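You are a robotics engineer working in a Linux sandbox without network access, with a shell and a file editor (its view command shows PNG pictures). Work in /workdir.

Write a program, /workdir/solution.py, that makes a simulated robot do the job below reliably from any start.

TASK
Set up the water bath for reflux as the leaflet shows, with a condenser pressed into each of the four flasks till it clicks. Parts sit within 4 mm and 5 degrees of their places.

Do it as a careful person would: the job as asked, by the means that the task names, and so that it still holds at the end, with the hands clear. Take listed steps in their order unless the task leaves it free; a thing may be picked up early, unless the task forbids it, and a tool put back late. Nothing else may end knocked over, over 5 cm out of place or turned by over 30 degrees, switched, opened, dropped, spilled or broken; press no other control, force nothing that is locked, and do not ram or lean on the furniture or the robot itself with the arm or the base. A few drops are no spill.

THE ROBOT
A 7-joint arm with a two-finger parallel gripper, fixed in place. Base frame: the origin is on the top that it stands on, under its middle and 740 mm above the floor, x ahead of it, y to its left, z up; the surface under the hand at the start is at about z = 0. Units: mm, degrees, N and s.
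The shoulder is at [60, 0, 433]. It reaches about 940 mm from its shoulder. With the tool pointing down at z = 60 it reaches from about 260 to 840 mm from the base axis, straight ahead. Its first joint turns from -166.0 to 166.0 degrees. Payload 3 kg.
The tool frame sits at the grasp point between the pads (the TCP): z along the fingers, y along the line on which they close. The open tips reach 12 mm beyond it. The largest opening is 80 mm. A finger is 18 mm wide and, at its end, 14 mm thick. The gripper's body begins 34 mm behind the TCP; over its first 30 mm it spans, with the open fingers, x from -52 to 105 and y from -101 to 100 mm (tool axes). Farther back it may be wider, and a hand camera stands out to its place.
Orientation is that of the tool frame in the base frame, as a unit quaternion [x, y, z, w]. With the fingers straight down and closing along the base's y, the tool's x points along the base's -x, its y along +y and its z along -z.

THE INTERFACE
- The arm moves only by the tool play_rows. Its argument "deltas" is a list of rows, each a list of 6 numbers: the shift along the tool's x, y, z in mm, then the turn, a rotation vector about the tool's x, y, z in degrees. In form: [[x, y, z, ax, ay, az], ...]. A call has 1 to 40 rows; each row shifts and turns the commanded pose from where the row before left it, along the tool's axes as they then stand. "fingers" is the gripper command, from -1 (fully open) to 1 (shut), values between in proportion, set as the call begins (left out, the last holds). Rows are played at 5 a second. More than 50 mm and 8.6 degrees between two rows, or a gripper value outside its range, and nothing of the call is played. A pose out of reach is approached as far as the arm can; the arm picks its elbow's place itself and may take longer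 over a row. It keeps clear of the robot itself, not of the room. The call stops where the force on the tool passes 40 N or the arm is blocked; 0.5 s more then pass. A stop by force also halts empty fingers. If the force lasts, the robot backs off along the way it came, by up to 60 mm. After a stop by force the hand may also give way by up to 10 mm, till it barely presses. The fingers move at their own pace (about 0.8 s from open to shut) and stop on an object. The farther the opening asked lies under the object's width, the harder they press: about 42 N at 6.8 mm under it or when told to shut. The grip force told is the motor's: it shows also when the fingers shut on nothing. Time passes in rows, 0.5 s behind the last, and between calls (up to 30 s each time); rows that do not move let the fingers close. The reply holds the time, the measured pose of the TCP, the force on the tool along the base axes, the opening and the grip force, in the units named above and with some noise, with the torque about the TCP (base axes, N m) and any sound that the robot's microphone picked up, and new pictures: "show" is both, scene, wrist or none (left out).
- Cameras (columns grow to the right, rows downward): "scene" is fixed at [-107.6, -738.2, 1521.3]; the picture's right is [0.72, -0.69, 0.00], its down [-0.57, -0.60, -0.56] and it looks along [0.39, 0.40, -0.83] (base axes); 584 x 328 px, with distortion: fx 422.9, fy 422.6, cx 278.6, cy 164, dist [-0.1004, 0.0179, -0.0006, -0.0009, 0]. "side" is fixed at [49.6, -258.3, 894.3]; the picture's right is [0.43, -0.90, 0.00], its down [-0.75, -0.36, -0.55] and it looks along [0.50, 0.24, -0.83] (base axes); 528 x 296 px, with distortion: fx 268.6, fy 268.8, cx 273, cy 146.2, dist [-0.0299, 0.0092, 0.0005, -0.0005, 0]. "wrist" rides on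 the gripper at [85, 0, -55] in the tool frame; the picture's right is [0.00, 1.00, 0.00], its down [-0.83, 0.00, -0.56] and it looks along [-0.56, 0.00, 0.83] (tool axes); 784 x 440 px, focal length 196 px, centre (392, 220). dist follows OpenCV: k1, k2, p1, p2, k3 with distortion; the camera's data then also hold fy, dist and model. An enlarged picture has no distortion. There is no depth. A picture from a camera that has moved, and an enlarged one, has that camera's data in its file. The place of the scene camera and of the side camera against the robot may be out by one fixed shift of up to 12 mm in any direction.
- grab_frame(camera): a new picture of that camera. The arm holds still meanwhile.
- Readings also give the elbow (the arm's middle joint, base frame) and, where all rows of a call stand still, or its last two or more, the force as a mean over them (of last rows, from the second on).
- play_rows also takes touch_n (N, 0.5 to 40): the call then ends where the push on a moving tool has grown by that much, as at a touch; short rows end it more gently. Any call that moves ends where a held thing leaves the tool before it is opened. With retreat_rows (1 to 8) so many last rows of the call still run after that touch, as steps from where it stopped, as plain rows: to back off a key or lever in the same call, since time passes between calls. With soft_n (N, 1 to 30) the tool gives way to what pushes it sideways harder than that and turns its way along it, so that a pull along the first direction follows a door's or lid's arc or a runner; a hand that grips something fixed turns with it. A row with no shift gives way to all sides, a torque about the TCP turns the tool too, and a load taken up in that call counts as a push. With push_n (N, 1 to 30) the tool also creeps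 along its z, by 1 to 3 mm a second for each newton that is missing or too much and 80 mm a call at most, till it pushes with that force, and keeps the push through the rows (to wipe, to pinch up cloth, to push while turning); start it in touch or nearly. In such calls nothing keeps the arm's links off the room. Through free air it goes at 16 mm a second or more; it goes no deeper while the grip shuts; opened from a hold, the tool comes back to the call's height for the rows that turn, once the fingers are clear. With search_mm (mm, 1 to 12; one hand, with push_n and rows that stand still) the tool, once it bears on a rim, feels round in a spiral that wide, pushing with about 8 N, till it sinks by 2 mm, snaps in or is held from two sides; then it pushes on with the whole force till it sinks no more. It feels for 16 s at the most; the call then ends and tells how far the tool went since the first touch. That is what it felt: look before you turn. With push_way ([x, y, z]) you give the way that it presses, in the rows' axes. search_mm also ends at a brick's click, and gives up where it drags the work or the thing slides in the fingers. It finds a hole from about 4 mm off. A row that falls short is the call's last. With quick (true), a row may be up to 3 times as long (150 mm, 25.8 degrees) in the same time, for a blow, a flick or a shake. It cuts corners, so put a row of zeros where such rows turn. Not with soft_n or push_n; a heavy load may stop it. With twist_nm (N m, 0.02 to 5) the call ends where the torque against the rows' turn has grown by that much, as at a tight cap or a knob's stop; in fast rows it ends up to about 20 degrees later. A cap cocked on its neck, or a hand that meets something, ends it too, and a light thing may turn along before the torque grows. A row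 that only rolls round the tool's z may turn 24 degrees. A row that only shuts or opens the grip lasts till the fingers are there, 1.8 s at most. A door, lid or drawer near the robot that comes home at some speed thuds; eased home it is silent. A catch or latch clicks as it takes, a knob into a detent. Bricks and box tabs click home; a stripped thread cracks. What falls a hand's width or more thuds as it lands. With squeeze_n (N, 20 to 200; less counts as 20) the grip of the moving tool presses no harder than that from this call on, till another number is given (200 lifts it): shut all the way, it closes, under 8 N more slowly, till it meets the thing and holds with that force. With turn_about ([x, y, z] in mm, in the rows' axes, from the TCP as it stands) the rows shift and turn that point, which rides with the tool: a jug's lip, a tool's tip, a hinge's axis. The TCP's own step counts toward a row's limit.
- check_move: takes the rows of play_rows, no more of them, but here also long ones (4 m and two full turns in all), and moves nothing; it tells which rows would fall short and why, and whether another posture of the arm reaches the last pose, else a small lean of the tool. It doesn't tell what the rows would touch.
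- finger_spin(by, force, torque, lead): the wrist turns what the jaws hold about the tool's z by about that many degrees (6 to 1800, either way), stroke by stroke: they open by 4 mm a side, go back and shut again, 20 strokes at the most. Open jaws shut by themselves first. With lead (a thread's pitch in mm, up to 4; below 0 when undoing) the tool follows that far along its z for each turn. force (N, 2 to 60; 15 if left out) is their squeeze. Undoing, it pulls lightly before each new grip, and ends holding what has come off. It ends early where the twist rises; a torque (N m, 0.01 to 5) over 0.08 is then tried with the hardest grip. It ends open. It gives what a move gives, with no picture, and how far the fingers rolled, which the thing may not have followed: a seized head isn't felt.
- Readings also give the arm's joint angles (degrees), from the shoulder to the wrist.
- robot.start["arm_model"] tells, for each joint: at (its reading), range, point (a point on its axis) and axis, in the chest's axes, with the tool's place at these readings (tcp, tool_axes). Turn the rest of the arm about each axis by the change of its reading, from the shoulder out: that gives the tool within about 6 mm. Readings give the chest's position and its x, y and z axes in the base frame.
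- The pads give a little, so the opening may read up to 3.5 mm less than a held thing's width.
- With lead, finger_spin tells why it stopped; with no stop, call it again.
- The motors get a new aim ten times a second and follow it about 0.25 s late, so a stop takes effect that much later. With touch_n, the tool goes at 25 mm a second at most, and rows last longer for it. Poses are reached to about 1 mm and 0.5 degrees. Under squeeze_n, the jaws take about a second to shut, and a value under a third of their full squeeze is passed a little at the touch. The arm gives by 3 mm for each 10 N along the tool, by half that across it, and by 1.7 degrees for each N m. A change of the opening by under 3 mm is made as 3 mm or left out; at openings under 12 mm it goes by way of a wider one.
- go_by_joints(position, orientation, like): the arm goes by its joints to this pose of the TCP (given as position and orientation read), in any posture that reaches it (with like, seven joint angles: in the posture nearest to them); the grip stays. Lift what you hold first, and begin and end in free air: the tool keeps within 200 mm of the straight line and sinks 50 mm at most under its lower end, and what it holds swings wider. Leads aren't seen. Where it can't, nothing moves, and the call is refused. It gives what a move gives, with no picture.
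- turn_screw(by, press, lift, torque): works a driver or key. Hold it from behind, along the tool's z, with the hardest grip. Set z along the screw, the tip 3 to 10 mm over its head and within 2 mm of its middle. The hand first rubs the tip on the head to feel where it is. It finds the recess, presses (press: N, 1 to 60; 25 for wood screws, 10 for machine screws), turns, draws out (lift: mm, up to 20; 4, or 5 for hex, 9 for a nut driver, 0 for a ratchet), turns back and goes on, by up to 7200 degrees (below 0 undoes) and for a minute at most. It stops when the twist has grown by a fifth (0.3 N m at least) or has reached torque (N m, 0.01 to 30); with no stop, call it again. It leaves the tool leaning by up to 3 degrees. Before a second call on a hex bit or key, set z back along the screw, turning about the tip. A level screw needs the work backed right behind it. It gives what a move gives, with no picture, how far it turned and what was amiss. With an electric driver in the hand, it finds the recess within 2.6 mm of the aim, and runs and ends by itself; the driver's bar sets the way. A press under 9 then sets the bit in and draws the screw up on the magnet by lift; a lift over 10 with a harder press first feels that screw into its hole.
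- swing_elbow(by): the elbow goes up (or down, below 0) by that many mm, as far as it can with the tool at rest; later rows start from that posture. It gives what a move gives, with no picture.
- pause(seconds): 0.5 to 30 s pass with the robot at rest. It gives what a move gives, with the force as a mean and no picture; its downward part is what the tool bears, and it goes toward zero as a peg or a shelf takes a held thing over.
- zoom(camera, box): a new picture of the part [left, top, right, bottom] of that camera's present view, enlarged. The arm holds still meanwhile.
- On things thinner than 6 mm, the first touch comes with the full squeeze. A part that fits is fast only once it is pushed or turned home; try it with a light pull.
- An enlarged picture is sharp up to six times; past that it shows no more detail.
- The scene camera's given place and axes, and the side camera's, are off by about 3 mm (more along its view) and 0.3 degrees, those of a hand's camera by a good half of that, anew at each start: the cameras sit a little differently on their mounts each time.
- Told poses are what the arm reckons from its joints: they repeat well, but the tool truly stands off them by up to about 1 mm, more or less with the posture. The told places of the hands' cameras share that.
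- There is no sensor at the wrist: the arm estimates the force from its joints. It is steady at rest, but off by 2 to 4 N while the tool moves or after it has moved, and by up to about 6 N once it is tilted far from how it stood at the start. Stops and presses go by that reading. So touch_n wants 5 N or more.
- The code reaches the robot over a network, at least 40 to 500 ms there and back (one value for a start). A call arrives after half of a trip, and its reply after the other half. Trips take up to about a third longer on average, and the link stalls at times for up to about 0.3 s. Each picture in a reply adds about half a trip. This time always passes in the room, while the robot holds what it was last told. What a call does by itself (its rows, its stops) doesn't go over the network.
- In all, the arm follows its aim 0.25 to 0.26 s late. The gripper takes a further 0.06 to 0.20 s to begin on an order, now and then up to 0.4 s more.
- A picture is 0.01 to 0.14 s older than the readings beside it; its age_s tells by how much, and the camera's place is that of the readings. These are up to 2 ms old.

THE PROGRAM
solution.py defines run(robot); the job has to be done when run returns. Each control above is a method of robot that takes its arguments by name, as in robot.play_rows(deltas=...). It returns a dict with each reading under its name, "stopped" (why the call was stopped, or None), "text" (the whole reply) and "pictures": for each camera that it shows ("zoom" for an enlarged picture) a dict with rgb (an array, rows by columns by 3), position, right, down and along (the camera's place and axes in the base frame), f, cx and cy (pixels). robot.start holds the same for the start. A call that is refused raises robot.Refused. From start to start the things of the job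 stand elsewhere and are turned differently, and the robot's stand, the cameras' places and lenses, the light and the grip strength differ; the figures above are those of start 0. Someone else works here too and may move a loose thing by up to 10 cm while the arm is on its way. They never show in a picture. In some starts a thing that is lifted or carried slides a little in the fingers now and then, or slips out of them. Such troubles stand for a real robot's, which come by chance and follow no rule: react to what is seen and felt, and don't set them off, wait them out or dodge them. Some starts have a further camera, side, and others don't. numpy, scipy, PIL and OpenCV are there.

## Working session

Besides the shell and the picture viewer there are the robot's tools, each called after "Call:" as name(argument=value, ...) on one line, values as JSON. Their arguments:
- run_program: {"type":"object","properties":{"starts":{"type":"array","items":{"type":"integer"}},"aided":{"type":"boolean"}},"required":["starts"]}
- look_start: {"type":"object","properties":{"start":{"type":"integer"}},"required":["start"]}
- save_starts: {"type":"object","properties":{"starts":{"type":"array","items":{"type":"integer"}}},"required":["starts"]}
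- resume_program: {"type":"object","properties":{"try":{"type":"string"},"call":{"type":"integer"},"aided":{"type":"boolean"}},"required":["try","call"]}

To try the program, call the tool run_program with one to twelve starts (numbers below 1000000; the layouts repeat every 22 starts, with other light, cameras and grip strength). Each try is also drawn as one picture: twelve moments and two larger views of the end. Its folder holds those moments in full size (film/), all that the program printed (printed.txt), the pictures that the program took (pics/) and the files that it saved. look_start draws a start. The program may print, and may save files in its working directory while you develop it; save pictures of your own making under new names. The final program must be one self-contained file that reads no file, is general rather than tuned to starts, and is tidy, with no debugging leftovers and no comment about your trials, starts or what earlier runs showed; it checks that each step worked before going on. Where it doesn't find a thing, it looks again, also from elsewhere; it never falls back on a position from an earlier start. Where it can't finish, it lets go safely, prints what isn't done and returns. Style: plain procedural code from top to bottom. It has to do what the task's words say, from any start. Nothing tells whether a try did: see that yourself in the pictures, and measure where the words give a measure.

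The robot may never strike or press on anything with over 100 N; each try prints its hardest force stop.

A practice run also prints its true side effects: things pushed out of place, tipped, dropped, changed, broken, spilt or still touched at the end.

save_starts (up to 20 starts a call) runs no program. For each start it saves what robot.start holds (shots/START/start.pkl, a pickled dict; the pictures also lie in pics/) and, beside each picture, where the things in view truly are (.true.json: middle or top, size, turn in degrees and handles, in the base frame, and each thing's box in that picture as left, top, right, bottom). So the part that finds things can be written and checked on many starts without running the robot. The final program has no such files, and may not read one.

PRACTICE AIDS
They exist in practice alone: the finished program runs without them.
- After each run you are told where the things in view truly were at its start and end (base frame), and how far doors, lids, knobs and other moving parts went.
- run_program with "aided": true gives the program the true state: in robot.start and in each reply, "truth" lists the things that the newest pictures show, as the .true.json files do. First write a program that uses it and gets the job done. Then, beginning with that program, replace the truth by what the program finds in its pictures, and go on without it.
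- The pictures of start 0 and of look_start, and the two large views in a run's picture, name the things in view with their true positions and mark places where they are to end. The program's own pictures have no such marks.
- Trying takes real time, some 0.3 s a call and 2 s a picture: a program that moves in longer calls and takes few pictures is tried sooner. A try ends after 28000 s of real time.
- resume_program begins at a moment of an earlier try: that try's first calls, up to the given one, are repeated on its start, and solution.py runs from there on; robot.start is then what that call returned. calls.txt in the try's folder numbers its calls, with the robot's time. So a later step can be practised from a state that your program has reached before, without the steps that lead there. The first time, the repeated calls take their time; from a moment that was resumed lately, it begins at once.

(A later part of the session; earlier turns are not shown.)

```bash
cd /workdir && cat dev/p2_vision.py
```

```text
# ---------------------------------------------------------------- pictures

GREY, WARM, RED = 0, 1, 2                    # brightness, amber against blue, red against green
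CAMERA_IN_TOOL = frame([85, 0, -55], np.array([[0, 1, 0], [-0.8269, 0, -0.5624], [-0.5624, 0, 0.8269]]).T)


def white_of(rgb):
    """The colour that white has in a camera, from a wide picture of the room."""
    pixels = rgb[::3, ::3].reshape(-1, 3).astype(float)
    pixels = pixels[(pixels.min(1) > 25) & (pixels.max(1) < 250)]
    grey = pixels.mean(1, keepdims=True)
    return np.median(pixels / grey, 0) * np.percentile(grey, 95)


def develop(raw, white, mount=np.eye(4), bloom=0.7):
    """A picture with its colours split into channels and its camera as a frame."""
    r, g, b = (raw["rgb"] / white).astype(np.float32).transpose(2, 0, 1)
    axes = Rotation.from_matrix(np.array([raw["right"], raw["down"], raw["along"]]).T).as_matrix()
    told = frame(raw["position"], axes)
    return {"layers": cv2.merge([(r + g + b) / 3, (r + g) / 2 - b, r - g]), "told": told, "camera": told @ mount,
            "f": raw["f"], "fy": raw.get("fy", raw["f"]), "centre": np.array([raw["cx"], raw["cy"]]) - 0.5,
            "dist": raw.get("dist"), "bloom": bloom, "solids": [], "hidden": np.zeros(r.shape, np.uint8)}


def project(picture, points):
    """The pixels of points given in the base frame, and their depths."""
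    local = (points - picture["camera"][:3, 3]) @ picture["camera"][:3, :3]
    depth = np.maximum(local[:, 2], 1e-3)
    u, v = local[:, 0] / depth, local[:, 1] / depth
    if picture["dist"] is not None:
        k1, k2, p1, p2, k3 = picture["dist"]
        r2 = np.minimum(u * u + v * v, 3.0)
        gain = 1 + r2 * (k1 + r2 * (k2 + r2 * k3))
        u, v = u * gain + 2 * p1 * u * v + p2 * (r2 + 2 * u * u), v * gain + p1 * (r2 + 2 * v * v) + 2 * p2 * u * v
    return np.c_[picture["f"] * u, picture["fy"] * v] + picture["centre"], depth


def in_view(picture, pixels, border=3):
    h, w = picture["hidden"].shape
    inside = (pixels >= border).all(1) & (pixels[:, 0] < w - border) & (pixels[:, 1] < h - border)
    whole = np.where(inside[:, None], pixels, 0).astype(int)
    return inside & (picture["hidden"][whole[:, 1], whole[:, 0]] == 0)


def in_sight(picture, points):
    """Which points none of the picture's solids hide."""
    rays = picture["camera"][:3, 3] - points
    length = np.linalg.norm(rays, axis=1)[:, None]
    steps = np.minimum(np.geomspace(4, 300, 50) / length, 1)
    return clearance(points[:, None] + steps[..., None] * rays[:, None], picture["solids"], enough=1.0) > -0.5


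def sample(picture, pixels):
    """The three channels at a two-dimensional array of pixels."""
    pixels = np.clip(pixels, -10, 4000).astype(np.float32)
    return cv2.remap(picture["layers"], pixels[..., 0], pixels[..., 1], cv2.INTER_LINEAR,
                     borderMode=cv2.BORDER_REPLICATE)


def box_corners(x0, x1, y0, y1, z0, z1):
    return np.array([(x, y, z) for x in (x0, x1) for y in (y0, y1) for z in (z0, z1)], float)


def hide_hand(picture, gap):
    """Marks what the hand's own body and fingers cover in a picture of the wrist camera."""
    tool = picture["camera"] @ np.linalg.inv(CAMERA_IN_TOOL)
    blocks = [box_corners(-22, 22, -110, 110, -60, -33)]
    for side in (-1, 1):
        a = gap / 2 - 1.5
        blocks.append(box_corners(-10, 10, side * a, side * (a + 18), -9, 14))
        blocks.append(np.r_[box_corners(-11, 11, side * (a + 5), side * (a + 20), -9, -8),
                            box_corners(-12, 12, side * a, side * (a + 30), -40, -24)])
    for corners in blocks:
        pixels = project(picture, carry_points(tool, corners))[0]
        cv2.fillConvexPoly(picture["hidden"], cv2.convexHull(np.clip(pixels, -2e4, 2e4).astype(np.int32)), 1)


# ---------------------------------------------------------------- outlines of the parts
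# An outline is a table with one row for each point of an edge: the point (3), the way the edge
# runs (3), the way across it (3), the channel that shows it, and whether that channel falls (1)
# or rises (-1) across it, or may do either (0).

def edge_rows(points, along, across, channel, sense):
    n = len(points)
    return np.c_[points, np.broadcast_to(along, (n, 3)), np.broadcast_to(across, (n, 3)),
                 np.full(n, channel), np.full(n, sense)]


def circle(eye, x, y, z, radius, channel, sense, part="all", count=40):
    """A level circle: all of it, or the part of it that is near to the eye or far from it."""
    out = heading(np.arange(count) * 360.0 / count)
    points = np.array([x, y, z]) + radius * out
    faces = ((eye - points) * out).sum(1) > 0
    keep = {"all": faces | ~faces, "near": faces, "far": ~faces}[part]
    return edge_rows(points, np.cross([0, 0, 1], out), out, channel, sense)[keep]


def line(start, end, across, channel, sense, count=20):
    start, end = np.array(start, float), np.array(end, float)
    return edge_rows(np.linspace(start, end, count), (end - start) / np.linalg.norm(end - start), across, channel, sense)


def rectangle(half, z, channel, sense, corner=8, count=20):
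    x, y = half
    rows = []
    for s in (-1, 1):
        rows.append(line((s * x, corner - y, z), (s * x, y - corner, z), (s, 0, 0), channel, sense, count))
        rows.append(line((corner - x, s * y, z), (x - corner, s * y, z), (0, s, 0), channel, sense, count))
    return np.vstack(rows)


def flanks(eye, low, high, channel, sense, count=10):
    """The two sides of a cone or tube between two (radius, height) pairs, as the eye sees them."""
    slope = (high[0] - low[0]) / (high[1] - low[1])
    cosine = (low[0] + slope * (eye[2] - low[1])) / max(np.hypot(eye[0], eye[1]), 1e-6)
    rows = [np.zeros((0, 11))]
    if abs(cosine) < 0.9:
        for s in (-1, 1):
            out = heading(np.degrees(np.arctan2(eye[1], eye[0]) + s * np.arccos(cosine)))
            rows.append(line(low[0] * out + [0, 0, low[1]], high[0] * out + [0, 0, high[1]], out, channel, sense, count))
    return np.vstack(rows)


def collar(eye, radius, foot, top, channel, sense, count=40):
    """The outline of a short solid cylinder seen from above."""
    return [circle(eye, 0, 0, top, radius, channel, sense, "far"), flanks(eye, (radius, foot), (radius, top), channel, sense, 4),
            circle(eye, 0, 0, foot, radius, channel, sense, "near", count)]


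def rounded(eye, rows, radius):
    """The outline of a rounded edge whose core runs along the given rows."""
    out = np.cross(rows[:, 3:6], eye - rows[:, :3])
    out *= (np.sign((out * rows[:, 6:9]).sum(1)) / np.linalg.norm(out, axis=1))[:, None]
    return np.c_[rows[:, :3] + radius * out, rows[:, 3:]]


def facing(eye, rows):
    return rows[((eye - rows[:, :3]) * rows[:, 6:9]).sum(1) > 0]


def outline(kind, eye):
    """The edges that a part shows to an eye, both in the part's frame."""
    if kind == "bath":
        rows = [rectangle(BATH_OUT, RIM, GREY, 1), rectangle(BATH_IN, RIM, GREY, -1)]
    elif kind == "rack":
        rows = [rectangle((95.3, 87.3), 2.3, GREY, 1)]
        for x, y in SEATS:
            rows += [circle(eye, x, y, 12.3, 37.3, GREY, 1, count=20), circle(eye, x, y, 12.3, 35.4, GREY, -1, count=20)]
    elif kind == "cover":
        rows = [rectangle((106.5, 98.7), 8.4, GREY, 1, 12, 12), circle(eye, *PORT, 8.8, 10.1, RED, 1, count=16)]
        rows += [circle(eye, x, y, 8.2, 35.2, GREY, -1, count=28) for x, y in SEATS]
    elif kind == "holder":
        rows = [rectangle((130, 40), 62, GREY, 1), facing(eye, rectangle((130, 40), 1, GREY, 1, count=10))]
    elif kind == "ring" and np.linalg.norm(eye) < 250:
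        rows = [circle(eye, 0, 0, 8.1, 39.6, GREY, 0), circle(eye, 0, 0, 5.2, 39.6, GREY, 0, "near"),
                circle(eye, 0, 0, 21.9, 21.8, GREY, 0), circle(eye, 0, 0, 21.9, 16.8, GREY, 0)]
    elif kind == "ring":
        rows = [circle(eye, 0, 0, 8.3, 39.5, GREY, 1), circle(eye, 0, 0, 22.1, 21.8, GREY, 1, "near"),
                circle(eye, 0, 0, 22.1, 16.8, GREY, -1)]
    elif kind == "flask":
        rows = [rounded(eye, circle(eye, 0, 0, 6.2, 26.1, GREY, 0, "near"), 4.9), circle(eye, 0, 0, 17.6, 28, WARM, 1, "far", 16),
                circle(eye, 0, 0, 83.6, 13.9, GREY, 1, "near"), flanks(eye, (13.9, 88), (13.9, 103), GREY, 1, 6),
                circle(eye, 0, 0, 106.1, 15.3, GREY, 0, "near", 24), circle(eye, 0, 0, 109.2, 15.3, GREY, 0, "far", 24),
                circle(eye, 0, 0, 109.2, 11.5, GREY, 0, count=24)]
    elif kind == "condenser":
        rows = collar(eye, 14.5, 27.6, 39.8, WARM, -1) + [circle(eye, 0, 0, 176, 9.75, GREY, 1, count=20),
                                                          circle(eye, 0, 0, 176, 7.75, GREY, -1, count=20)]
    elif kind == "thermometer":
        rows = collar(eye, 8.8, 51.5, 69.2, RED, 1, 16) + [flanks(eye, (3.45, 75), (3.45, 172), WARM, 1, 14),
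                                                           circle(eye, 0, 0, 69.2, 3.45, RED, -1, "near", 32),
                                                           circle(eye, 0, 0, 180.3, 1.9, WARM, 1, "far", 32)]
    return np.vstack(rows)


# ---------------------------------------------------------------- fitting outlines to pictures

def find_edges(picture, kind, place, span):
    """Looks across each point of an outline, `span` mm both ways, for the edge in the picture."""
    rows = outline(kind, (np.linalg.inv(place) @ picture["camera"])[:3, 3])
    pixels, depth = project(picture, carry_points(place, rows[:, :3]))
    seen = in_view(picture, pixels) & in_sight(picture, carry_points(place, rows[:, :3]))
    if seen.sum() < 8:
        return None
    rows, pixels, size = rows[seen], pixels[seen], depth[seen] / picture["f"]
    along = project(picture, carry_points(place, rows[:, :3] + 0.2 * rows[:, 3:6]))[0] - pixels
    across = project(picture, carry_points(place, rows[:, :3] + 0.2 * rows[:, 6:9]))[0] - pixels
    along /= np.linalg.norm(along, axis=1, keepdims=True) + 1e-9
    normal = along[:, ::-1] * [1, -1]
    normal *= np.where((normal * across).sum(1) < 0, -1, 1)[:, None]
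    reach = np.maximum(span / size, 2.5)
    step = np.maximum(reach / 10, 0.7)
    offsets = step[:, None] * np.arange(-13, 14)
    track = pixels[:, None] + offsets[..., None] * normal[:, None]
    each = np.arange(len(rows))
    profile = sum(sample(picture, track + s * along[:, None]) for s in (-1.5, 0, 1.5)) / 3
    profile = profile[each, :, rows[:, 9].astype(int)]
    signed = (profile[:, :-4] + profile[:, 1:-3] * 2 - profile[:, 3:-1] * 2 - profile[:, 4:]) / 3
    fall = np.where(rows[:, 10:] == 0, np.abs(signed), signed * rows[:, 10:])
    offsets = offsets[:, 3:-3]
    peaks = np.where((fall[:, 1:-1] >= fall[:, :-2]) & (fall[:, 1:-1] >= fall[:, 2:]), fall[:, 1:-1], 0)
    best = (np.sqrt(np.maximum(peaks, 0)) * np.exp(-(offsets / reach[:, None]) ** 2)).argmax(1)
    a, b, c = fall[each, best], fall[each, best + 1], fall[each, best + 2]
    shift = offsets[each, best] + step * np.clip(0.5 * (c - a) / np.maximum(2 * b - a - c, 1e-6), -1, 1)
    return {"points": rows[:, :3], "normal": normal, "pixels": pixels + shift[:, None] * normal, "size": size,
            "weight": np.clip((peaks[each, best] - 0.015) / 0.06, 0, 1), "shown": seen.mean(),
            "step": np.clip(signed[each, best + 1] / 0.3, -1, 1) * (rows[:, 9] == GREY)}


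def misses(picture, place, edges):
    """How far the edges found lie from the outline, in mm. Bright faces bloom into dark ones."""
    off = project(picture, carry_points(place, edges["points"]))[0] - edges["pixels"]
    return ((off * edges["normal"]).sum(1) + picture["bloom"] * edges["step"]) * edges["size"]


def agreement(picture, place, edges):
    return (np.abs(misses(picture, place, edges)) < np.maximum(0.8, 1.1 * edges["size"])) * edges["weight"]


def robust_fit(residuals, start, slack, weights, scale):
    """Moves the numbers `start` so that the residuals vanish. Residuals over `scale` count for
    nothing, and `slack` says how far each number may be expected to lie from zero."""
    x = np.array(start, float)
    free = np.flatnonzero(slack)
    for _ in range(3):
        r = residuals(x)
        slopes = np.array([(residuals(x + 0.05 * np.eye(len(x))[i]) - r) / 0.05 for i in free]).T
        w = weights * np.maximum(1 - (r / scale) ** 2, 0) ** 2
        stiff = 1 / np.asarray(slack, float)[free] ** 2
        x[free] -= np.linalg.solve(slopes.T @ (slopes * w[:, None]) + np.diag(stiff), slopes.T @ (w * r) + stiff * x[free])
    return x


def fit(picture, kind, guess, slack, span, about=None, start=np.zeros(6)):
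    """Fits a part to a picture by shifts and turns in the axes of the frame `about`, beginning
    with `start`. Returns its frame, the share of the edges in view that agree, and the share in view."""
    about = guess if about is None else about
    begun = nudge(start) @ np.linalg.inv(about) @ guess

    def placed(x):
        return about @ nudge(x) @ begun

    x = np.zeros(6)
    for width in np.geomspace(span, 1.2, 5):
        edges = find_edges(picture, kind, placed(x), width)
        if edges is None:
            return guess, 0.0, 0.0
        x = robust_fit(lambda v: misses(picture, placed(v), edges), x, slack, edges["weight"],
                       np.maximum(1.2 * width, 2.5 * edges["size"]))
    return placed(x), agreement(picture, placed(x), edges).mean(), edges["shown"]


def best_fit(picture, kind, guess, slack, starts, about=None):
    """The best of the fits from several starts. Of two that are about as good, the one nearer the guess wins."""
    best, merit = None, -np.inf
    for start in starts:
        found = fit(picture, kind, guess, slack, 4.5, about, np.array(start, float))
        if found[1] - 0.004 * np.abs(start).sum() > merit:
            best, merit = found, found[1] - 0.004 * np.abs(start).sum()
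        if merit > 0.9:
            break
    return best


def refine(picture, kind, guess, span=8.0):
    """Fits a part that stands upright at a known height."""
    return fit(picture, kind, guess, [15, 15, 0, 0, 0, 0 if kind in ROUND else 6], span)


def locate(picture, kind, guess):
    """Finds a part that stands upright within about a centimetre of a guess."""
    starts = [(x, y, 0, 0, 0, 0) for x, y in ((0, 0), (6, 0), (-6, 0), (0, 6), (0, -6))]
    return best_fit(picture, kind, guess, [10, 10, 0, 0, 0, 0 if kind in ROUND else 4], starts)


def plainest(*fits):
    """The first of some fits that agrees about as well as the best of them."""
    return next(found for found in fits if found[1] > max(score for _, score, _ in fits) - 0.1)


def locate_leaning(picture, kind, guess):
    """Finds a part near a guess that may also lean, or stand higher."""
    starts = [(0, 0, z, x, y, 0) for z in (0, 4) for x, y in ((0, 0), (4, 0), (-4, 0), (0, 4), (0, -4))]
    return plainest(locate(picture, kind, guess), best_fit(picture, kind, guess, [5, 5, 5, 4, 4, 0 if kind in ROUND else 4], starts))


def locate_held(picture, kind, guess, jaws):
    """Finds a part in the hand. It may have slid down, turned, or swung about the jaws' line, the y axis of `jaws`."""
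    spin = 0 if kind in ROUND else 4
    starts = [(0, 0, z, 0, swing, yaw) for swing in (0, 5, -5, 11, -11, 18, -18) for z in (0, -6) for yaw in sorted({0, spin, -spin}, key=abs)]
    return plainest(fit(picture, kind, guess, [1, 0.5, 0.3, 0.1, 0.2, spin], 3, jaws),
                    best_fit(picture, kind, guess, [3, 1, 3, 0, 0, spin], [start for start in starts if not start[4]], jaws),
                    best_fit(picture, kind, guess, [3, 1, 3, 1, 3, spin], starts, jaws))


# ---------------------------------------------------------------- searching a picture

ROUND = ("flask", "ring", "condenser", "thermometer")
# For each kind: the height of its foot where it waits, the height at which it is searched for,
# the channel, the grid's pitch, and the share of its outline that has to agree.
SEARCH = {"bath": (0, RIM, GREY, 4, 0.55), "rack": (0, 6, GREY, 4, 0.5), "cover": (0, 9, GREY, 4, 0.55),
          "holder": (0, 62, GREY, 4, 0.7), "ring": (0, 8, GREY, 3, 0.55), "flask": (0, 18, WARM, 3, 0.58),
          "condenser": (36, 68, WARM, 2, 0.4), "thermometer": (10, 72, RED, 2, 0.4)}


def pattern(kind):
    """The points of a part's pattern from above, and the ways in which its channel falls there."""
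    radii = {"flask": 29, "condenser": 15, "thermometer": 9, "ring": 39}
    if kind in radii:
        out = heading(np.arange(0, 360, 7.5))[:, :2]
        return radii[kind] * out, -out if kind == "condenser" else out
    rows = outline(kind, np.array([0, 0, 1e5]))
    rows = rows[(rows[:, 9] == GREY) & ((rows[:, 2] < 10) | (kind != "rack"))]
    return rows[:, :2], rows[:, 6:8] * rows[:, 10:]


def sweep(picture, kind, centre, half, count):
    """The likeliest frames of a kind of part within `half` mm of a point."""
    foot, height, channel, pitch, _ = SEARCH[kind]
    points, falls = pattern(kind)
    k = int(np.hypot(*points.T).max() / pitch) + 2
    ticks = np.arange(-int(half / pitch) - k, int(half / pitch) + k + 1) * pitch
    x, y = np.meshgrid(centre[0] + ticks, centre[1] + ticks)
    pixels = project(picture, np.c_[x.ravel(), y.ravel(), np.full(x.size, height)])[0]
    plan = cv2.GaussianBlur(sample(picture, pixels.reshape(x.shape + (2,)))[..., channel].copy(), (0, 0), 1.0)
    slope = -np.stack(np.gradient(plan)[::-1], -1) * in_view(picture, pixels).reshape(x.shape + (1,))
    slope = (slope / (np.linalg.norm(slope, axis=-1, keepdims=True) + 0.03)).astype(np.float32)
    yaws = [0.0] if kind in ROUND else np.arange(0, 180, 4.0)
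    scores = []
    for yaw in yaws:
        spin = turn(2, yaw)[:2, :2]
        cells = np.rint(points @ spin.T / pitch).astype(int) + k
        kernel = np.zeros((2 * k + 1, 2 * k + 1, 2), np.float32)
        np.add.at(kernel, (cells[:, 1], cells[:, 0]), falls @ spin.T / len(points))
        scores.append(cv2.matchTemplate(slope, kernel, cv2.TM_CCORR))
    best, which = np.max(scores, 0), np.argmax(scores, 0)
    found = []
    for _ in range(count):
        row, column = np.unravel_index(best.argmax(), best.shape)
        if best[row, column] < 0.15:
            break
        found.append(level_frame(x[row + k, column + k], y[row + k, column + k], foot, yaws[which[row, column]]))
        cv2.circle(best, (int(column), int(row)), int(min(k, 30 / pitch)), 0, -1)
    return found


def slot_colours(picture, holder):
    """How strongly each slot of the holder shows the colour of its part's collar."""
    colours = []
    for kind, x, _ in SLOTS:
        radius, height, channel, sense = (12, 74, WARM, -1) if kind == "condenser" else (6, 78, RED, 1)
        points = carry_points(holder, radius * heading(np.arange(0, 360, 15.0)) + [x, 0, height])
        colours.append(sense * sample(picture, project(picture, points)[0][None])[..., channel].mean())
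    return np.array(colours)


def detect(picture, kind, centre, half):
    """The parts of one kind that a picture shows, as (score, frame), the surest first."""
    found = []
    for guess in sweep(picture, kind, centre, half, 8):
        turns = {"rack": (0, 90), "bath": (0, 90), "cover": (0, 90, 180, 270)}.get(kind, (0,))
        fits = [refine(picture, kind, guess @ level_frame(0, 0, 0, yaw)) for yaw in turns]
        place, score, shown = max(fits, key=lambda f: f[1])
        if 0.25 < score < 0.9:
            place, score, shown = locate(picture, kind, place)
        if kind == "holder":
            place = max((place, place @ level_frame(0, 0, 0, 180)), key=lambda end: slot_colours(picture, end).sum())
            score *= slot_colours(picture, place).max() > 0.1
        if score > SEARCH[kind][4] and shown > 0.8:
            found.append((score, place))
    kept = []
    for score, place in sorted(found, key=lambda f: -f[0]):
        if all(np.linalg.norm(place[:2, 3] - other[:2, 3]) > 1.5 * SOLIDS[kind][0][2] for _, other in kept):
            kept.append((score, place))
    return kept


def calibrate(pictures, bath):
    """Finds how the wrist camera sits on its mount, and the bath, from pictures of its rim."""
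    places = [refine(picture, "bath", bath, 10.0) for picture in pictures]
    views = [(p, find_edges(p, "bath", f[0], 2.0)) for p, f in zip(pictures, places) if f[1] > 0.4]

    def residuals(x):
        return np.concatenate([misses(dict(p, camera=p["told"] @ nudge(x[:6]), bloom=x[12]), bath @ nudge(x[6:12]), e)
                               for p, e in views])

    x = np.zeros(13)
    weights = np.concatenate([e["weight"] for _, e in views])
    for scale in (30, 8, 3, 1.5, 0.8):
        x = robust_fit(residuals, x, [4, 4, 4, 0.6, 0.6, 0.6, 30, 30, 0, 0, 0, 10, 2], weights, scale)
    return nudge(x[:6]), x[12], bath @ nudge(x[6:12]), np.average(np.abs(residuals(x)) < 0.8, weights=weights)


def label_side(pictures, bath):
    """How much bluer the wall at the bath's -y is than the one at its +y."""
    blue = {-1: [0.0], 1: [0.0]}
    x, z = np.meshgrid(np.linspace(-80, 80, 17), np.linspace(30, 75, 7))
    for picture in pictures:
        eye = (np.linalg.inv(bath) @ picture["camera"])[:3, 3]
        side = 1 if eye[1] > 0 else -1
        pixels = project(picture, carry_points(bath, np.c_[x.ravel(), np.full(x.size, side * BATH_OUT[1]), z.ravel()]))[0]
        seen = in_view(picture, pixels)
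        if abs(eye[1]) > BATH_OUT[1] + 40 and seen.sum() > 30:
            blue[side].append(-sample(picture, pixels[seen][None])[..., WARM].mean())
    return max(blue[-1]) - max(blue[1])
```

```bash
cd /workdir && cat dev/p3_arm.py dev/p3b_plan.py
```

```text
# ---------------------------------------------------------------- the arm and what is in its way

SHOULDER = np.array([60.0, 0.0, 433.0])
LINKS = [(0, 333, 0), (0, 0, -90), (0, 316, 90), (82.5, 0, 90), (-82.5, 384, -90), (0, 0, 90), (88, 0, 90)]
FLANGE = 207.0                               # from the last joint to the tool's origin
JOINT_SIGN = np.array([1, 1, 1, -1, 1, -1, 1])
JOINT_ZERO = np.array([0, 0, 0, 0, 0, 180, 45])
JOINT_LOW = np.array([-160, -62, -80, 31, -110, -29, -204])        # the ranges that are used
JOINT_HIGH = np.array([160, 97, 80, 171, 110, 170, 114])
# Balls round the forearm and the wrist: the link, the middle in its frame, the radius.
ARM_BALLS = np.array([
    (3, 0, 0, 30, 62), (3, -82, 90, 0, 60), (4, 0, 0, -220, 62), (4, 0, 55, -170, 46), (4, 0, 80, -110, 34),
    (4, 0, 88, -55, 36), (4, 0, 0, 0, 57), (4, 0, 40, 0, 54), (4, 0, 80, 0, 53), (5, 44, 10, 0, 52),
    (5, 88, 0, 0, 50), (5, 88, 35, 0, 50), (6, 0, 0, 75, 47), (6, 40, 40, 82, 32), (6, 58, 58, 82, 28)], float)
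# The bench and the robot's stand, in the form of SOLIDS: plate, pedestal, foot, column and pole.
STAND = [(0, 0, 2000, 2000, -50, 0), (-25, 38, 177, 170, 68, 100), (0, 0, 112, None, 0, 68),
         (5, 0, 105, 98, 100, 240), (60, 0, 76, None, 100, 500), (-150, 150, 35, None, 100, 1500)]


def link_frames(joints):
    """The frames of the seven links and of the tool, for an array of postures."""
    angles = joints * JOINT_SIGN + JOINT_ZERO
    frames = [level_frame(60, 0, 100)]
    for i, (a, d, twist) in enumerate(LINKS):
        fixed = frame([a, 0, 0], turn(0, twist)) @ level_frame(0, 0, d)
        frames.append(frames[-1] @ fixed @ frame(np.zeros((len(joints), 3)), turn(2, angles[:, i])))
    return np.stack(frames[1:] + [frames[-1] @ level_frame(0, 0, FLANGE, 135)], 1)


def solve_joints(joints, tools, rounds):
    """Moves each posture, as little as may be, till the tool is at its frame. Tells which got
    there with a steady wrist: one that is both straight and twisted may flip over."""
    joints = np.clip(joints, JOINT_LOW, JOINT_HIGH).astype(float)
    for left in range(rounds, -1, -1):
        frames = link_frames(joints)
        tool = frames[:, 7]
        twist = Rotation.from_matrix(tools[:, :3, :3] @ np.swapaxes(tool[:, :3, :3], 1, 2)).as_rotvec()
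        error = np.c_[tools[:, :3, 3] - tool[:, :3, 3], 200 * twist]
        there = np.linalg.norm(error, axis=1) < 0.7
        if not left or there.all():
            return joints, there & ((np.abs(joints[:, 5]) > 15) | (np.abs(joints[:, 4]) < 25))
        axes = frames[:, :7, :3, 2] * JOINT_SIGN[:, None]
        slopes = np.concatenate([np.cross(axes, tool[:, None, :3, 3] - frames[:, :7, :3, 3]), 200 * axes], -1)
        for _ in range(2):
            pull = np.linalg.solve(np.swapaxes(slopes, 1, 2) @ slopes + 40 * np.eye(6), error[..., None])
            step = np.degrees(slopes @ pull)[..., 0]
            slopes = slopes * ~(((joints >= JOINT_HIGH) & (step > 0)) | ((joints <= JOINT_LOW) & (step < 0)))[..., None]
        step *= np.minimum(1, 20 / (np.abs(step).max(1, keepdims=True) + 1e-9))
        joints = np.clip(joints + step, JOINT_LOW, JOINT_HIGH)


def bearing(points):
    """The direction of points from the shoulder."""
    return np.degrees(np.arctan2(points[..., 1], points[..., 0] - SHOULDER[0]))


def radius_of(points):
    return np.hypot(points[..., 0] - SHOULDER[0], points[..., 1])


def yaws_at(point, step):
    """The yaws that the wrist can take at a point."""
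    return bearing(np.asarray(point, float)) + np.arange(-105, 196, step)


def postures(poses, swing=0.0):
    """Postures with the elbow up, swung to one side by about `swing`; and which poses they reach."""
    seeds = np.zeros((len(poses), 7))
    far = np.clip((radius_of(poses) - 300) / 550, 0, 1)
    seeds[:, 0] = bearing(poses) - 0.6 * swing * (1 - far)
    seeds[:, 1] = 5 + 55 * far
    seeds[:, 2] = swing
    seeds[:, 3] = 145 - 75 * far
    seeds[:, 4] = -swing * far
    seeds[:, 5] = 35
    seeds[:, 6] = bearing(poses) - poses[:, 3]
    return solve_joints(seeds, tool_frame(poses), 30)


def strain(joints):
    """A cost for postures that are twisted or near the ends of the joints."""
    room = np.minimum(joints - JOINT_LOW, JOINT_HIGH - joints)
    return (np.maximum(1 - room / [15, 12, 15, 18, 30, 15, 20], 0) ** 2).sum(1) * 14 + np.abs(joints[:, [2, 4]]).sum(1) * 0.06


def block_points(x, y, z, pitch=9.0):
    """Points on the faces of a block, given by its ranges."""
    ticks = [np.linspace(a, b, int(np.ceil(abs(b - a) / pitch)) + 1) for a, b in (x, y, z)]
    points = np.stack(np.meshgrid(*ticks), -1).reshape(-1, 3)
    return points[np.isclose(points[..., None], np.array([x, y, z], float)).any((1, 2))]


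def hand_points(gap):
    """Points on the hand, in the tool's frame: body, side box, camera with its bracket, fingers."""
    body = block_points((-1, 1), (-102, 102), (-34, -100))
    body = np.vstack([body, block_points((-0.5, 0.5), (-102, 102), (-34, -34))])
    body[:, 0] *= np.interp(-body[:, 2], [34, 100], [20, 32])
    camera = carry_points(CAMERA_IN_TOOL, block_points((-14, 14), (-14, 14), (-25, 0)))
    blocks = [body, block_points((-53, -31), (-16, 16), (-43, -80)), camera, block_points((30, 75), (-7, 7), (-70, -92), 14)]
    for s in (-1, 1):
        blocks.append(block_points((-9, 9), (s * gap / 2, s * (gap / 2 + 14)), (12, -8)))
        blocks.append(block_points((-10, 10), (s * (gap / 2 + 6), s * (gap / 2 + 26)), (-17, -34)))
    return np.vstack(blocks)


def part_points(kind):
    """Points on a part, in its own frame."""
    points = []
    for x, y, a, b, foot, top in SOLIDS[kind]:
        if b is None:
            points += [heading(np.arange(0, 360, 30.0)) * a + [x, y, z] for z in np.linspace(foot, top, int((top - foot) / 15) + 2)]
        else:
            points.append(block_points((x - a, x + a), (y - b, y + b), (foot, top), 12.0))
    return np.vstack(points)


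def solids_of(things, stand=True):
    """The solids of some things, as (frame, solid)."""
    solids = [(np.eye(4), solid) for solid in STAND] if stand else []
    return solids + [(thing["place"], solid) for thing in things for solid in SOLIDS[thing["kind"]]]


def clearance(points, solids, radii=0.0, enough=40.0):
    """For each set of points or balls (sets x points x 3), its least distance to the solids."""
    flat = points.reshape(-1, 3)
    radii = np.broadcast_to(radii, points.shape[:2]).ravel()
    least = np.full(len(flat), enough)
    low = flat[:, 2] - radii
    for place, (x, y, a, b, foot, top) in solids:
        middle = place[:3, 3] + place[:3, :3] @ [x, y, (foot + top) / 2]
        size = np.hypot(a, b or 0) + (top - foot) / 2 * abs(1 - place[2, 2] ** 2) ** 0.5 + enough + radii.max()
        near = np.flatnonzero(low < middle[2] + (top - foot) / 2 + a * abs(1 - place[2, 2] ** 2) ** 0.5 + enough)
        near = near[(np.abs(flat[near, :2] - middle[:2]) < size).all(1)]
        local = np.abs((flat[near] - middle) @ place[:3, :3])
        if b is None:
            out = np.c_[np.hypot(local[:, 0], local[:, 1]) - a, local[:, 2] - (top - foot) / 2]
        else:
            out = local - [a, b, (top - foot) / 2]
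        distance = np.linalg.norm(np.maximum(out, 0), axis=1) + np.minimum(out.max(1), 0)
        least[near] = np.minimum(least[near], distance - radii[near])
    return least.reshape(points.shape[:2]).min(1)


def hand_clearance(poses, gap, solids):
    return clearance(carry_points(tool_frame(poses), hand_points(gap)), solids)


def arm_clearance(joints, solids):
    frames = link_frames(joints)[:, ARM_BALLS[:, 0].astype(int)]
    middles = (frames[..., :3, :3] @ ARM_BALLS[:, 1:4, None])[..., 0] + frames[..., :3, 3]
    return clearance(middles, solids, ARM_BALLS[:, 4])


def along(waypoints, step, turn_step):
    """Poses along straight legs between waypoints, without the first."""
    poses = []
    for a, b in zip(waypoints, waypoints[1:]):
        a, b = np.asarray(a, float), np.asarray(b, float)
        n = int(max(np.linalg.norm(b[:3] - a[:3]) / step, np.linalg.norm(b[3:] - a[3:]) / turn_step)) + 1
        poses.append(np.linspace(a, b, n + 1)[1:])
    return np.vstack(poses)


def follow(joints, waypoints):
    """The postures that the arm takes along a way, or None where it cannot follow."""
    taken = [np.asarray(joints, float)]
    for pose in along(waypoints, 25, 10):
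        solved, there = solve_joints(taken[-1][None], tool_frame(pose[None]), 8)
        if not there[0] or np.abs(solved[0] - taken[-1]).max() > 35:
            return None
        taken.append(solved[0])
    return np.array(taken)


def raised(pose, by):
    return np.asarray(pose, float) + [0, 0, by, 0, 0]


def at_height(pose, z):
    return np.r_[pose[:2], z, pose[3:]]


# ---------------------------------------------------------------- planning a part's way

HIGH = 385.0                                 # the fingers clear everything from this height on
PAD = 3.0                                    # the pads' middle lies this far beyond the tool's origin
STANDOFF = 60.0                              # a part is looked at from this far over its grip
# For each kind: its width where it is held, the jaws' opening round it, the heights at which it
# can be held (the best first), the lift that frees it, and the height over its place in the bath
# at which it is looked at in the hand.
HOLD = {"rack": dict(width=16, gap=44, heights=(62, 66), free=10, hover=104),
        "flask": dict(width=28, gap=54, heights=(93, 97), free=10, hover=95),
        "cover": dict(width=20, gap=44, heights=(26, 30), free=10, hover=62),
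        "ring": dict(width=44, gap=62, heights=(20, 22), free=10, hover=120),
        "thermometer": dict(width=7, gap=26, heights=(162, 169, 176), free=62, hover=75),
        "condenser": dict(width=18, gap=38, heights=(158, 164), free=36, hover=75)}


def grip_poses(place, grips):
    """The hand's poses on a part. A grip is (yaw, tilt, the height of the pads on the
    part, how far they stop short of its axis)."""
    yaws, tilts, heights, short = np.asarray(grips, float).T
    poses = np.c_[place[:3, 3] - (short * np.sign(tilts))[:, None] * heading(yaws), yaws, tilts]
    poses[:, :3] += heights[:, None] * place[:3, 2] - PAD * tool_frame(poses)[:, :3, 2]
    return poses


def rate(kind, place, grips, solids):
    """The costs of grips on a part at a place, endless where they cannot be had, and their postures."""
    poses, gap = grip_poses(place, grips), HOLD[kind]["gap"]
    cost, best, room = np.full(len(poses), np.inf), np.zeros((len(poses), 7)), np.full(len(poses), np.nan)
    cramp = 0.4 * np.maximum(350 - radius_of(tool_frame(poses)[:, :3] @ [0, 0, -FLANGE, 1]), 0)
    for swing in (0, 35, -35):
        left = np.flatnonzero(~(room < -1.5))
        if not len(left):
            break
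        joints, there = postures(poses[left], swing)
        left, joints = left[there], joints[there]
        new = left[np.isnan(room[left])]
        if len(new):
            own = hand_clearance(poses[new], gap, [(place, solid) for solid in SOLIDS[kind]])
            room[new] = np.where(own > 0.8, hand_clearance(poses[new], gap, solids), -np.inf)
        if len(left):
            least = np.minimum(room[left], arm_clearance(joints, solids) - 3)
            price = strain(joints) + cramp[left] + 0.02 * np.abs(poses[left, 4]) * np.maximum(25 - joints[:, 5], 0)
            price = np.where(least >= -1.5, price + 160 / np.maximum(least + 3, 1), np.inf)
            better = price < cost[left]
            cost[left[better]], best[left[better]] = price[better], joints[better]
    return cost, best


def room_at(poses, points, solids):
    """The clearance of points that ride with the tool, for each pose."""
    return clearance(carry_points(tool_frame(poses), points), solids)


def passable(joints, way, points, solids, margin):
    """Whether the arm can follow a way with room to spare."""
    if room_at(along(way, 12, 5), points, solids).min() < margin:
        return False
    taken = follow(joints, way)
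    return taken is not None and arm_clearance(taken, solids).min() > min(margin, arm_clearance(taken[:1], solids)[0] - 2)


def climb(pose, joints, points, solids):
    """Ever higher ways from a pose, each with its last posture: straight up, or aside where that is barred."""
    around = [np.array((x, y, 0)) for x in (-1, 0, 1) for y in (-1, 0, 1) if x or y]
    steps = around + [2 * step + (0, 0, 2) for step in around + [np.zeros(3, int)]]
    spin = turn(2, bearing(pose))
    room = min(room_at(pose[None], points, solids)[0], arm_clearance(joints[None], solids)[0])
    queue, seen, top = [(0.0, [pose], joints, np.zeros(3, int), room)], set(), -np.inf
    for _ in range(120):
        if not queue or top > 500:
            return
        queue.sort(key=lambda entry: -entry[0])
        cost, way, joints, cell, room = queue.pop()
        if way[-1][2] > top:
            top = way[-1][2]
            yield way, joints
        new = np.array([step for step in steps if tuple(cell + step) not in seen])
        if not len(new):
            continue
        seen.update(tuple(cell + step) for step in new)
        poses = way[-1] + np.c_[10 * new @ spin.T, np.zeros((len(new), 2))]
        solved, there = solve_joints(np.tile(joints, (len(new), 1)), tool_frame(poses), 8)
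        rooms = np.min([room_at(poses, points, solids), room_at((poses + way[-1]) / 2, points, solids),
                        arm_clearance(solved, solids)], 0)
        for i in np.flatnonzero(there & (rooms > min(7, room - 1.5)) & (np.abs(solved - joints).max(1) < 20)):
            straight = len(way) > 1 and np.allclose(np.cross(way[-1][:3] - way[-2][:3], poses[i, :3] - way[-1][:3]), 0)
            queue.append((cost + 0.5 * np.hypot(*new[i, :2]) - new[i, 2] + 4 / max(rooms[i], 4),
                          way[:len(way) - straight] + [poses[i]], solved[i], cell + new[i], max(room, rooms[i])))


def way_in(kind, pose, joints, solids):
    """The open hand's way from on high down to over a grip, the posture that it starts from,
    and the one that it reaches the grip with."""
    points, over = hand_points(HOLD[kind]["gap"]), raised(pose, STANDOFF)
    margin = min(8, room_at(pose[None], points, solids)[0] - 1.5, arm_clearance(joints[None], solids)[0] - 4)
    if passable(joints, [pose, over], points, solids, margin):
        for way, top in climb(over, follow(joints, [pose, over])[-1], points, solids):
            if way[-1][2] >= HIGH:
                taken = follow(top, way[::-1] + [pose])
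                if taken is not None and arm_clearance(taken, solids).min() > margin:
                    return way[::-1], top, taken[-1]
                break
    return None, None, None


def ease(part, solids):
    """The shift along the bench that gets a part out from under or against what stands beside it."""
    if part["place"][2, 3] > 1:
        return np.zeros(3)
    shifts = np.vstack([np.zeros(3)] + [far * heading(np.arange(0, 360, 22.5)) for far in (5, 10, 15)])
    room = clearance(carry_points(part["place"], part_points(part["kind"])) + shifts[:, None], solids[1:], enough=7.0)
    return shifts[np.argmax(room - 0.3 * np.linalg.norm(shifts, axis=1))]


def way_across(part, start, end, joints, solids):
    """The lowest way on which a part gets from its place to over the hand's pose `end`."""
    kind = part["kind"]
    held = carry_points(np.linalg.inv(tool_frame(start)) @ part["place"], part_points(kind))
    points = np.vstack([hand_points(HOLD[kind]["width"]), held])
    eased = raised(start, 1.5) + np.r_[ease(part, solids), 0, 0]
    clear, over = raised(eased, HOLD[kind]["free"]), raised(end, HOLD[kind]["hover"])
    taken = follow(joints, [start, eased, clear])
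    for way, top in climb(clear, taken[-1], points, solids) if taken is not None else ():
        cross = [at_height(over, max(way[-1][2], over[2])), over]
        if passable(top, way[-1:] + cross[:1], points, solids, 16) and room_at(along(cross, 12, 5), points, solids).min() > 5:
            return [raised(start, 1.5), eased] + way + cross
    return None


def pairings(part, goal, tilt, solids):
    """The grips of one tilt that serve both at a part's place and at a goal, as (cost, grip at
    the place, grip at the goal, posture at the place)."""
    kind, place = part["kind"], part["place"]
    heights = HOLD[kind]["heights"]
    yaws = yaws_at(place[:3, 3], 15 if tilt < 15 else 6)
    grips = np.stack(np.meshgrid(yaws, sorted({tilt, -tilt}), heights, (0, 5) if tilt > 15 else 0, indexing="ij"), -1).reshape(-1, 4)
    take, joints = rate(kind, place, grips, solids)
    take += 0.5 * tilt + 0.3 * (grips[:, 1] < -15) * tilt + 6 * np.searchsorted(heights, grips[:, 2]) + grips[:, 3]
    if kind in ROUND:
        swivel, turning = wrap(bearing(goal[:3, 3]) - bearing(place[:3, 3])), 0.03 * np.abs(yaws[:, None] - yaws)
    else:
        swivel, turning = wrap(yaw_of(goal) - yaw_of(place), 180 if kind == "rack" else 360), np.where(np.eye(len(yaws)), 0, np.inf)
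    ends = grips + [swivel, 0, 0, 0]
    put = np.full(len(ends), np.inf)
    needed = np.tile(np.isfinite(take).reshape(len(yaws), -1).any(0), len(yaws))
    if needed.any():
        put[needed] = rate(kind, goal, ends[needed], solids)[0]
    total = put.reshape(1, len(yaws), -1) + turning[..., None]
    cost = take + total.min(1).ravel()
    end_yaws = (yaws + swivel)[total.argmin(1).ravel()]
    return [(cost[i], grips[i], np.r_[end_yaws[i], grips[i, 1:]], joints[i]) for i in np.flatnonzero(np.isfinite(cost))]


def plans(things, part, goal):
    """Ways to take a part to a goal, the best first."""
    kind = part["kind"]
    solids = solids_of([thing for thing in things if thing is not part])
    options = []
    for tilt in (0, 7, 14, 19, 23, 27, 30, 33, 37, 41, 46, 51, 56, np.inf):
        options.sort(key=lambda option: -option[0])
        for _ in range(3 if tilt < np.inf else 25):
            if not options or options[-1][0] > 0.5 * tilt + 32:
                break
            cost, grip, end_grip, joints = options.pop()
            start, end = grip_poses(part["place"], [grip])[0], grip_poses(goal, [end_grip])[0]
            down, top, joints = way_in(kind, start, joints, solids)
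            across = down and way_across(part, start, end, joints, solids)
            if across:
                yield {"grip": grip, "down": down, "joints": top, "across": across, "cost": cost, "start": start}
        if tilt < np.inf:
            options += pairings(part, goal, tilt, solids)
```

```bash
cd /workdir && cat dev/p4_move.py dev/p5_stock.py
```

```text
# ---------------------------------------------------------------- moving and looking


class Trouble(Exception):
    """A step has not worked."""


def heed(job, reply):
    job["reply"] = reply
    job["tool"] = frame(reply["position"], Rotation.from_quat(reply["orientation"]).as_matrix())
    job["joints"] = np.array(reply["joint angles"], float)
    job["clicks"] += any(word in str(reply.get("heard")) for word in ("snap", "click"))
    return reply


def true_pose(job):
    """The pose that the hand is at, with its yaw counted as the wrist has turned."""
    tool = job["tool"]
    yaw = np.degrees(np.arctan2(-tool[0, 1], tool[1, 1]))
    near = job["pose"][3] if "pose" in job else bearing(tool[:3, 3]) - job["joints"][6]
    return np.r_[tool[:3, 3], near + wrap(yaw - near), np.degrees(np.arctan2(tool[:3, 2] @ heading(yaw), -tool[2, 2]))]


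def rows_along(start, poses):
    frames = [start] + list(tool_frame(poses))
    steps = [np.linalg.inv(a) @ b for a, b in zip(frames, frames[1:])]
    return [np.r_[s[:3, 3], Rotation.from_matrix(s[:3, :3]).as_rotvec(degrees=True)].tolist() for s in steps]


def travel(job, waypoints, speed=200.0, **options):
    """Moves the hand through waypoints. Returns why it was stopped, or None."""
    poses = along([job["pose"]] + list(waypoints), speed / 5, min(7.5, speed / 16))
    for first in range(0, len(poses), 40):
        batch = poses[first:first + 40]
        reply = heed(job, job["robot"].play_rows(deltas=rows_along(job["aim"], batch), **options))
        job["pose"], job["aim"] = batch[-1], tool_frame(batch[-1])
        if reply["stopped"] or np.linalg.norm(job["tool"][:3, 3] - batch[-1, :3]) > 12:
            job["pose"], job["aim"] = true_pose(job), job["tool"]
            return reply["stopped"] or "the arm fell short"
    return None


def glide(job, waypoints, speed=200.0, **options):
    """Moves the hand through free air and lets it come to rest."""
    stopped = travel(job, list(waypoints) + [waypoints[-1]], speed, **options)
    if stopped:
        raise Trouble(stopped)


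def set_jaws(job, gap):
    """A jolt can halt the fingers, so the order is repeated till it has run through."""
    for _ in range(3):
        if not travel(job, [job["pose"]], fingers=1 - gap / 40):
            return


def in_reach(job, waypoints):
    rows = rows_along(job["aim"], along([job["pose"]] + list(waypoints), 70, 20))
    text = job["robot"].check_move(deltas=rows[:40])["text"]
    note(job, "check", text=text if "every row is in reach" not in text else None)
    return "every row is in reach" in text


def swing_to(job, pose, joints):
    """Goes from one high pose to another by the joints."""
    tool = tool_frame(pose)
    try:
        reply = heed(job, job["robot"].go_by_joints(position=tool[:3, 3].tolist(), like=np.asarray(joints).tolist(),
                                                    orientation=Rotation.from_matrix(tool[:3, :3]).as_quat().tolist()))
    except job["robot"].Refused as why:
        raise Trouble(str(why))
    job["pose"], job["aim"] = np.array(pose, float), tool
    if reply["stopped"]:
        job["pose"], job["aim"] = true_pose(job), job["tool"]
        raise Trouble(reply["stopped"])


def snap(job, points=None, zoom=1.0):
    """A picture from the wrist camera: the whole view, or enlarged as far as shows the points."""
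    if points is None:
        raw = job["robot"].grab_frame(camera="wrist")["pictures"]["wrist"]
    else:
        lens = job["lens"]
        pixels = project(dict(lens, camera=job["tool"] @ CAMERA_IN_TOOL @ job["mount"]), np.asarray(points, float))[0]
        whole = np.array(lens["hidden"].shape[::-1], float)
        low, high = np.clip(pixels.min(0) - 4, 0, whole), np.clip(pixels.max(0) + 4, 0, whole)
        half = whole / 2 * np.clip(((high - low) / whole).max(), 1 / 6, 0.95 / zoom)
        middle = np.clip((low + high) / 2, half, whole - half)
        raw = job["robot"].zoom(camera="wrist", box=np.r_[middle - half, middle + half].tolist())["pictures"]["zoom"]
    picture = develop(raw, job["white"], job["mount"], job["bloom"])
    hide_hand(picture, job["reply"]["finger_gap"])
    return picture


def patch(point, half):
    return box_corners(-half, half, -half, half, 0, 0) + point


def view(job, target, slant, yaw=None, height=HIGH):
    """Takes the camera to where it sees a point `slant` degrees from the vertical, looking
    towards `yaw` if that is given and can be done."""
    yaws, tilts, slants = (a.ravel() for a in np.meshgrid(yaws_at(target, 15), [0, -12, -24, 12], slant + np.array([0, 10, 20, -12])))
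    poses = np.c_[np.zeros((len(yaws), 2)), np.full(len(yaws), height), yaws, tilts]
    eyes = (tool_frame(poses) @ CAMERA_IN_TOOL)[:, :3, 3]
    back = (eyes[:, 2] - target[2]) * np.tan(np.radians(slants))
    poses[:, :2] = (target - back[:, None] * heading(yaws) - eyes)[:, :2]
    joints, there = postures(poses)
    cost = strain(joints) + np.abs(tilts) * 0.2 + np.abs(slants - slant) * 0.5
    cost += np.maximum(np.abs(slants - tilts - 22) - 14, 0)
    cost += np.abs(joints - job["joints"]).max(1) * 0.04 if yaw is None else np.abs(wrap(yaws - yaw)) * 0.5
    there &= hand_clearance(poses, 80, solids_of([])) > 20
    for i in np.flatnonzero(there)[np.argsort(cost[there])][:4]:
        try:
            swing_to(job, poses[i], joints[i])
            return heed(job, job["robot"].pause(seconds=0.5))
        except Trouble:
            continue
    raise Trouble("no place to look from is in reach")


# ---------------------------------------------------------------- knowing where things are

LOOSE = {"holder": 1, "rack": 1, "cover": 1, "flask": 4, "ring": 4}       # what stands on the bench


def new_thing(kind, place, **more):
    return {"kind": kind, "place": place, "done": False, "failures": 0, **more}


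def things_of(job, kind, done=None):
    return [thing for thing in job["things"] if thing["kind"] == kind and done in (None, thing["done"])]


def apart(a, b):
    """The level distance between two frames."""
    return np.linalg.norm(a[:2, 3] - b[:2, 3])


def behind_others(job, picture, *parts):
    """The picture, with all things but the given parts as what may hide them."""
    others = [thing for thing in job["things"] if thing["kind"] != "leaflet" and not any(thing is part for part in parts)]
    return dict(picture, solids=solids_of(others))


def find_bath(job):
    """Finds the bath, and from it how the wrist camera sits on its mount."""
    ahead = bearing(job["pose"])
    for side in (0, 45, -45, 90, -90, 135, -135):
        middle = SHOULDER * [1, 1, 0] + 520 * heading(ahead + side)
        try:
            view(job, middle, 15, ahead + side, 480)
            found = detect(snap(job), "bath", middle, 400)
            if found:
                return study_bath(job, found[0][1])
        except Trouble:
            continue
    raise Trouble("the bath was not found")


def study_bath(job, bath):
    top = bath[:3, 3] + [0, 0, RIM]
    pictures = []
    for side in (0, 90, 180, 270):
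        view(job, top, 30, yaw_of(bath) + side)
        pictures.append(snap(job, patch(top, 130)))
        if side in (0, 180):
            high = job["pose"]
            glide(job, [np.r_[top[:2], 270, high[3], -10]])
            pictures.append(snap(job, patch(top, 130)))
            glide(job, [high])
    mount, bloom, bath, agree = calibrate(pictures, bath)
    blue = label_side(pictures, bath)
    note(job, "bath", place=bath, agree=agree, blue=blue, mount=mount[:3, 3], bloom=bloom)
    if agree < 0.5 or abs(blue) < 0.02:
        raise Trouble("this is not the bath")
    job["mount"], job["bloom"] = mount, bloom
    job["bath"] = bath @ level_frame(0, 0, 0, 180 * (blue < 0))
    job["things"] += [new_thing(kind, job["bath"], done=True) for kind in ("bath", "leaflet")]


def follow_holder(job, holder):
    """Puts what stands in the holder at its slots."""
    if not things_of(job, "condenser"):
        job["things"] += [new_thing(kind, None, slot=level_frame(x, 0, foot)) for kind, x, foot in SLOTS]
    for thing in job["things"]:
        if "slot" in thing:
            thing["place"] = holder["place"] @ thing["slot"]


def in_bath(job, place):
    return apart(place, job["bath"]) < 125


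def is_vacant(job, kind, place):
    """Whether a part could stand at a place on the bench."""
    footprint = carry_points(place, part_points(kind) * [0.8, 0.8, 0] + [0, 0, 3])
    solids = solids_of([thing for thing in job["things"] if thing["kind"] != "leaflet"], stand=False)
    return clearance(footprint[None], solids)[0] > 0 and not in_bath(job, place)


def take_stock(job, picture, centre, half):
    """Brings the list of things that wait on the bench up to date with a picture."""
    for thing in list(job["things"]):
        if thing["kind"] in LOOSE and not thing["done"] and np.abs(thing["place"][:2, 3] - centre[:2]).max() < half:
            place, score, shown = refine(behind_others(job, picture, thing), thing["kind"], thing["place"], 5)
            if shown > 0.6 and score > 0.85 * SEARCH[thing["kind"]][4]:
                thing["place"] = place
            elif shown > 0.8:
                job["things"] = [other for other in job["things"] if other is not thing]
    for kind, count in LOOSE.items():
        for score, place in detect(picture, kind, centre, half) if len(things_of(job, kind, True)) < count else ():
            if (len(things_of(job, kind)) < count or score > 0.8) and is_vacant(job, kind, place):
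                job["things"].append(new_thing(kind, place))
    for holder in things_of(job, "holder")[-1:]:
        follow_holder(job, holder)
    note(job, "stock", centre=centre, half=half)


def look_at(job, point, slant=24):
    view(job, point, slant)
    take_stock(job, snap(job, patch(point, 220)), point, 240)


def look_round(job, slant=24):
    """Looks at the bench on all sides of the bath till every part is accounted for."""
    for point in carry_points(job["bath"], [(-260, 0, 0), (290, -40, 0), (0, -190, 0), (260, -200, 0), (260, 120, 0),
                                            (-240, -170, 0), (-240, 130, 0), (430, -60, 0), (-400, 0, 0)]):
        if all(len(things_of(job, kind)) >= count for kind, count in LOOSE.items()):
            return
        try:
            look_at(job, point, slant)
        except Trouble:
            continue
```

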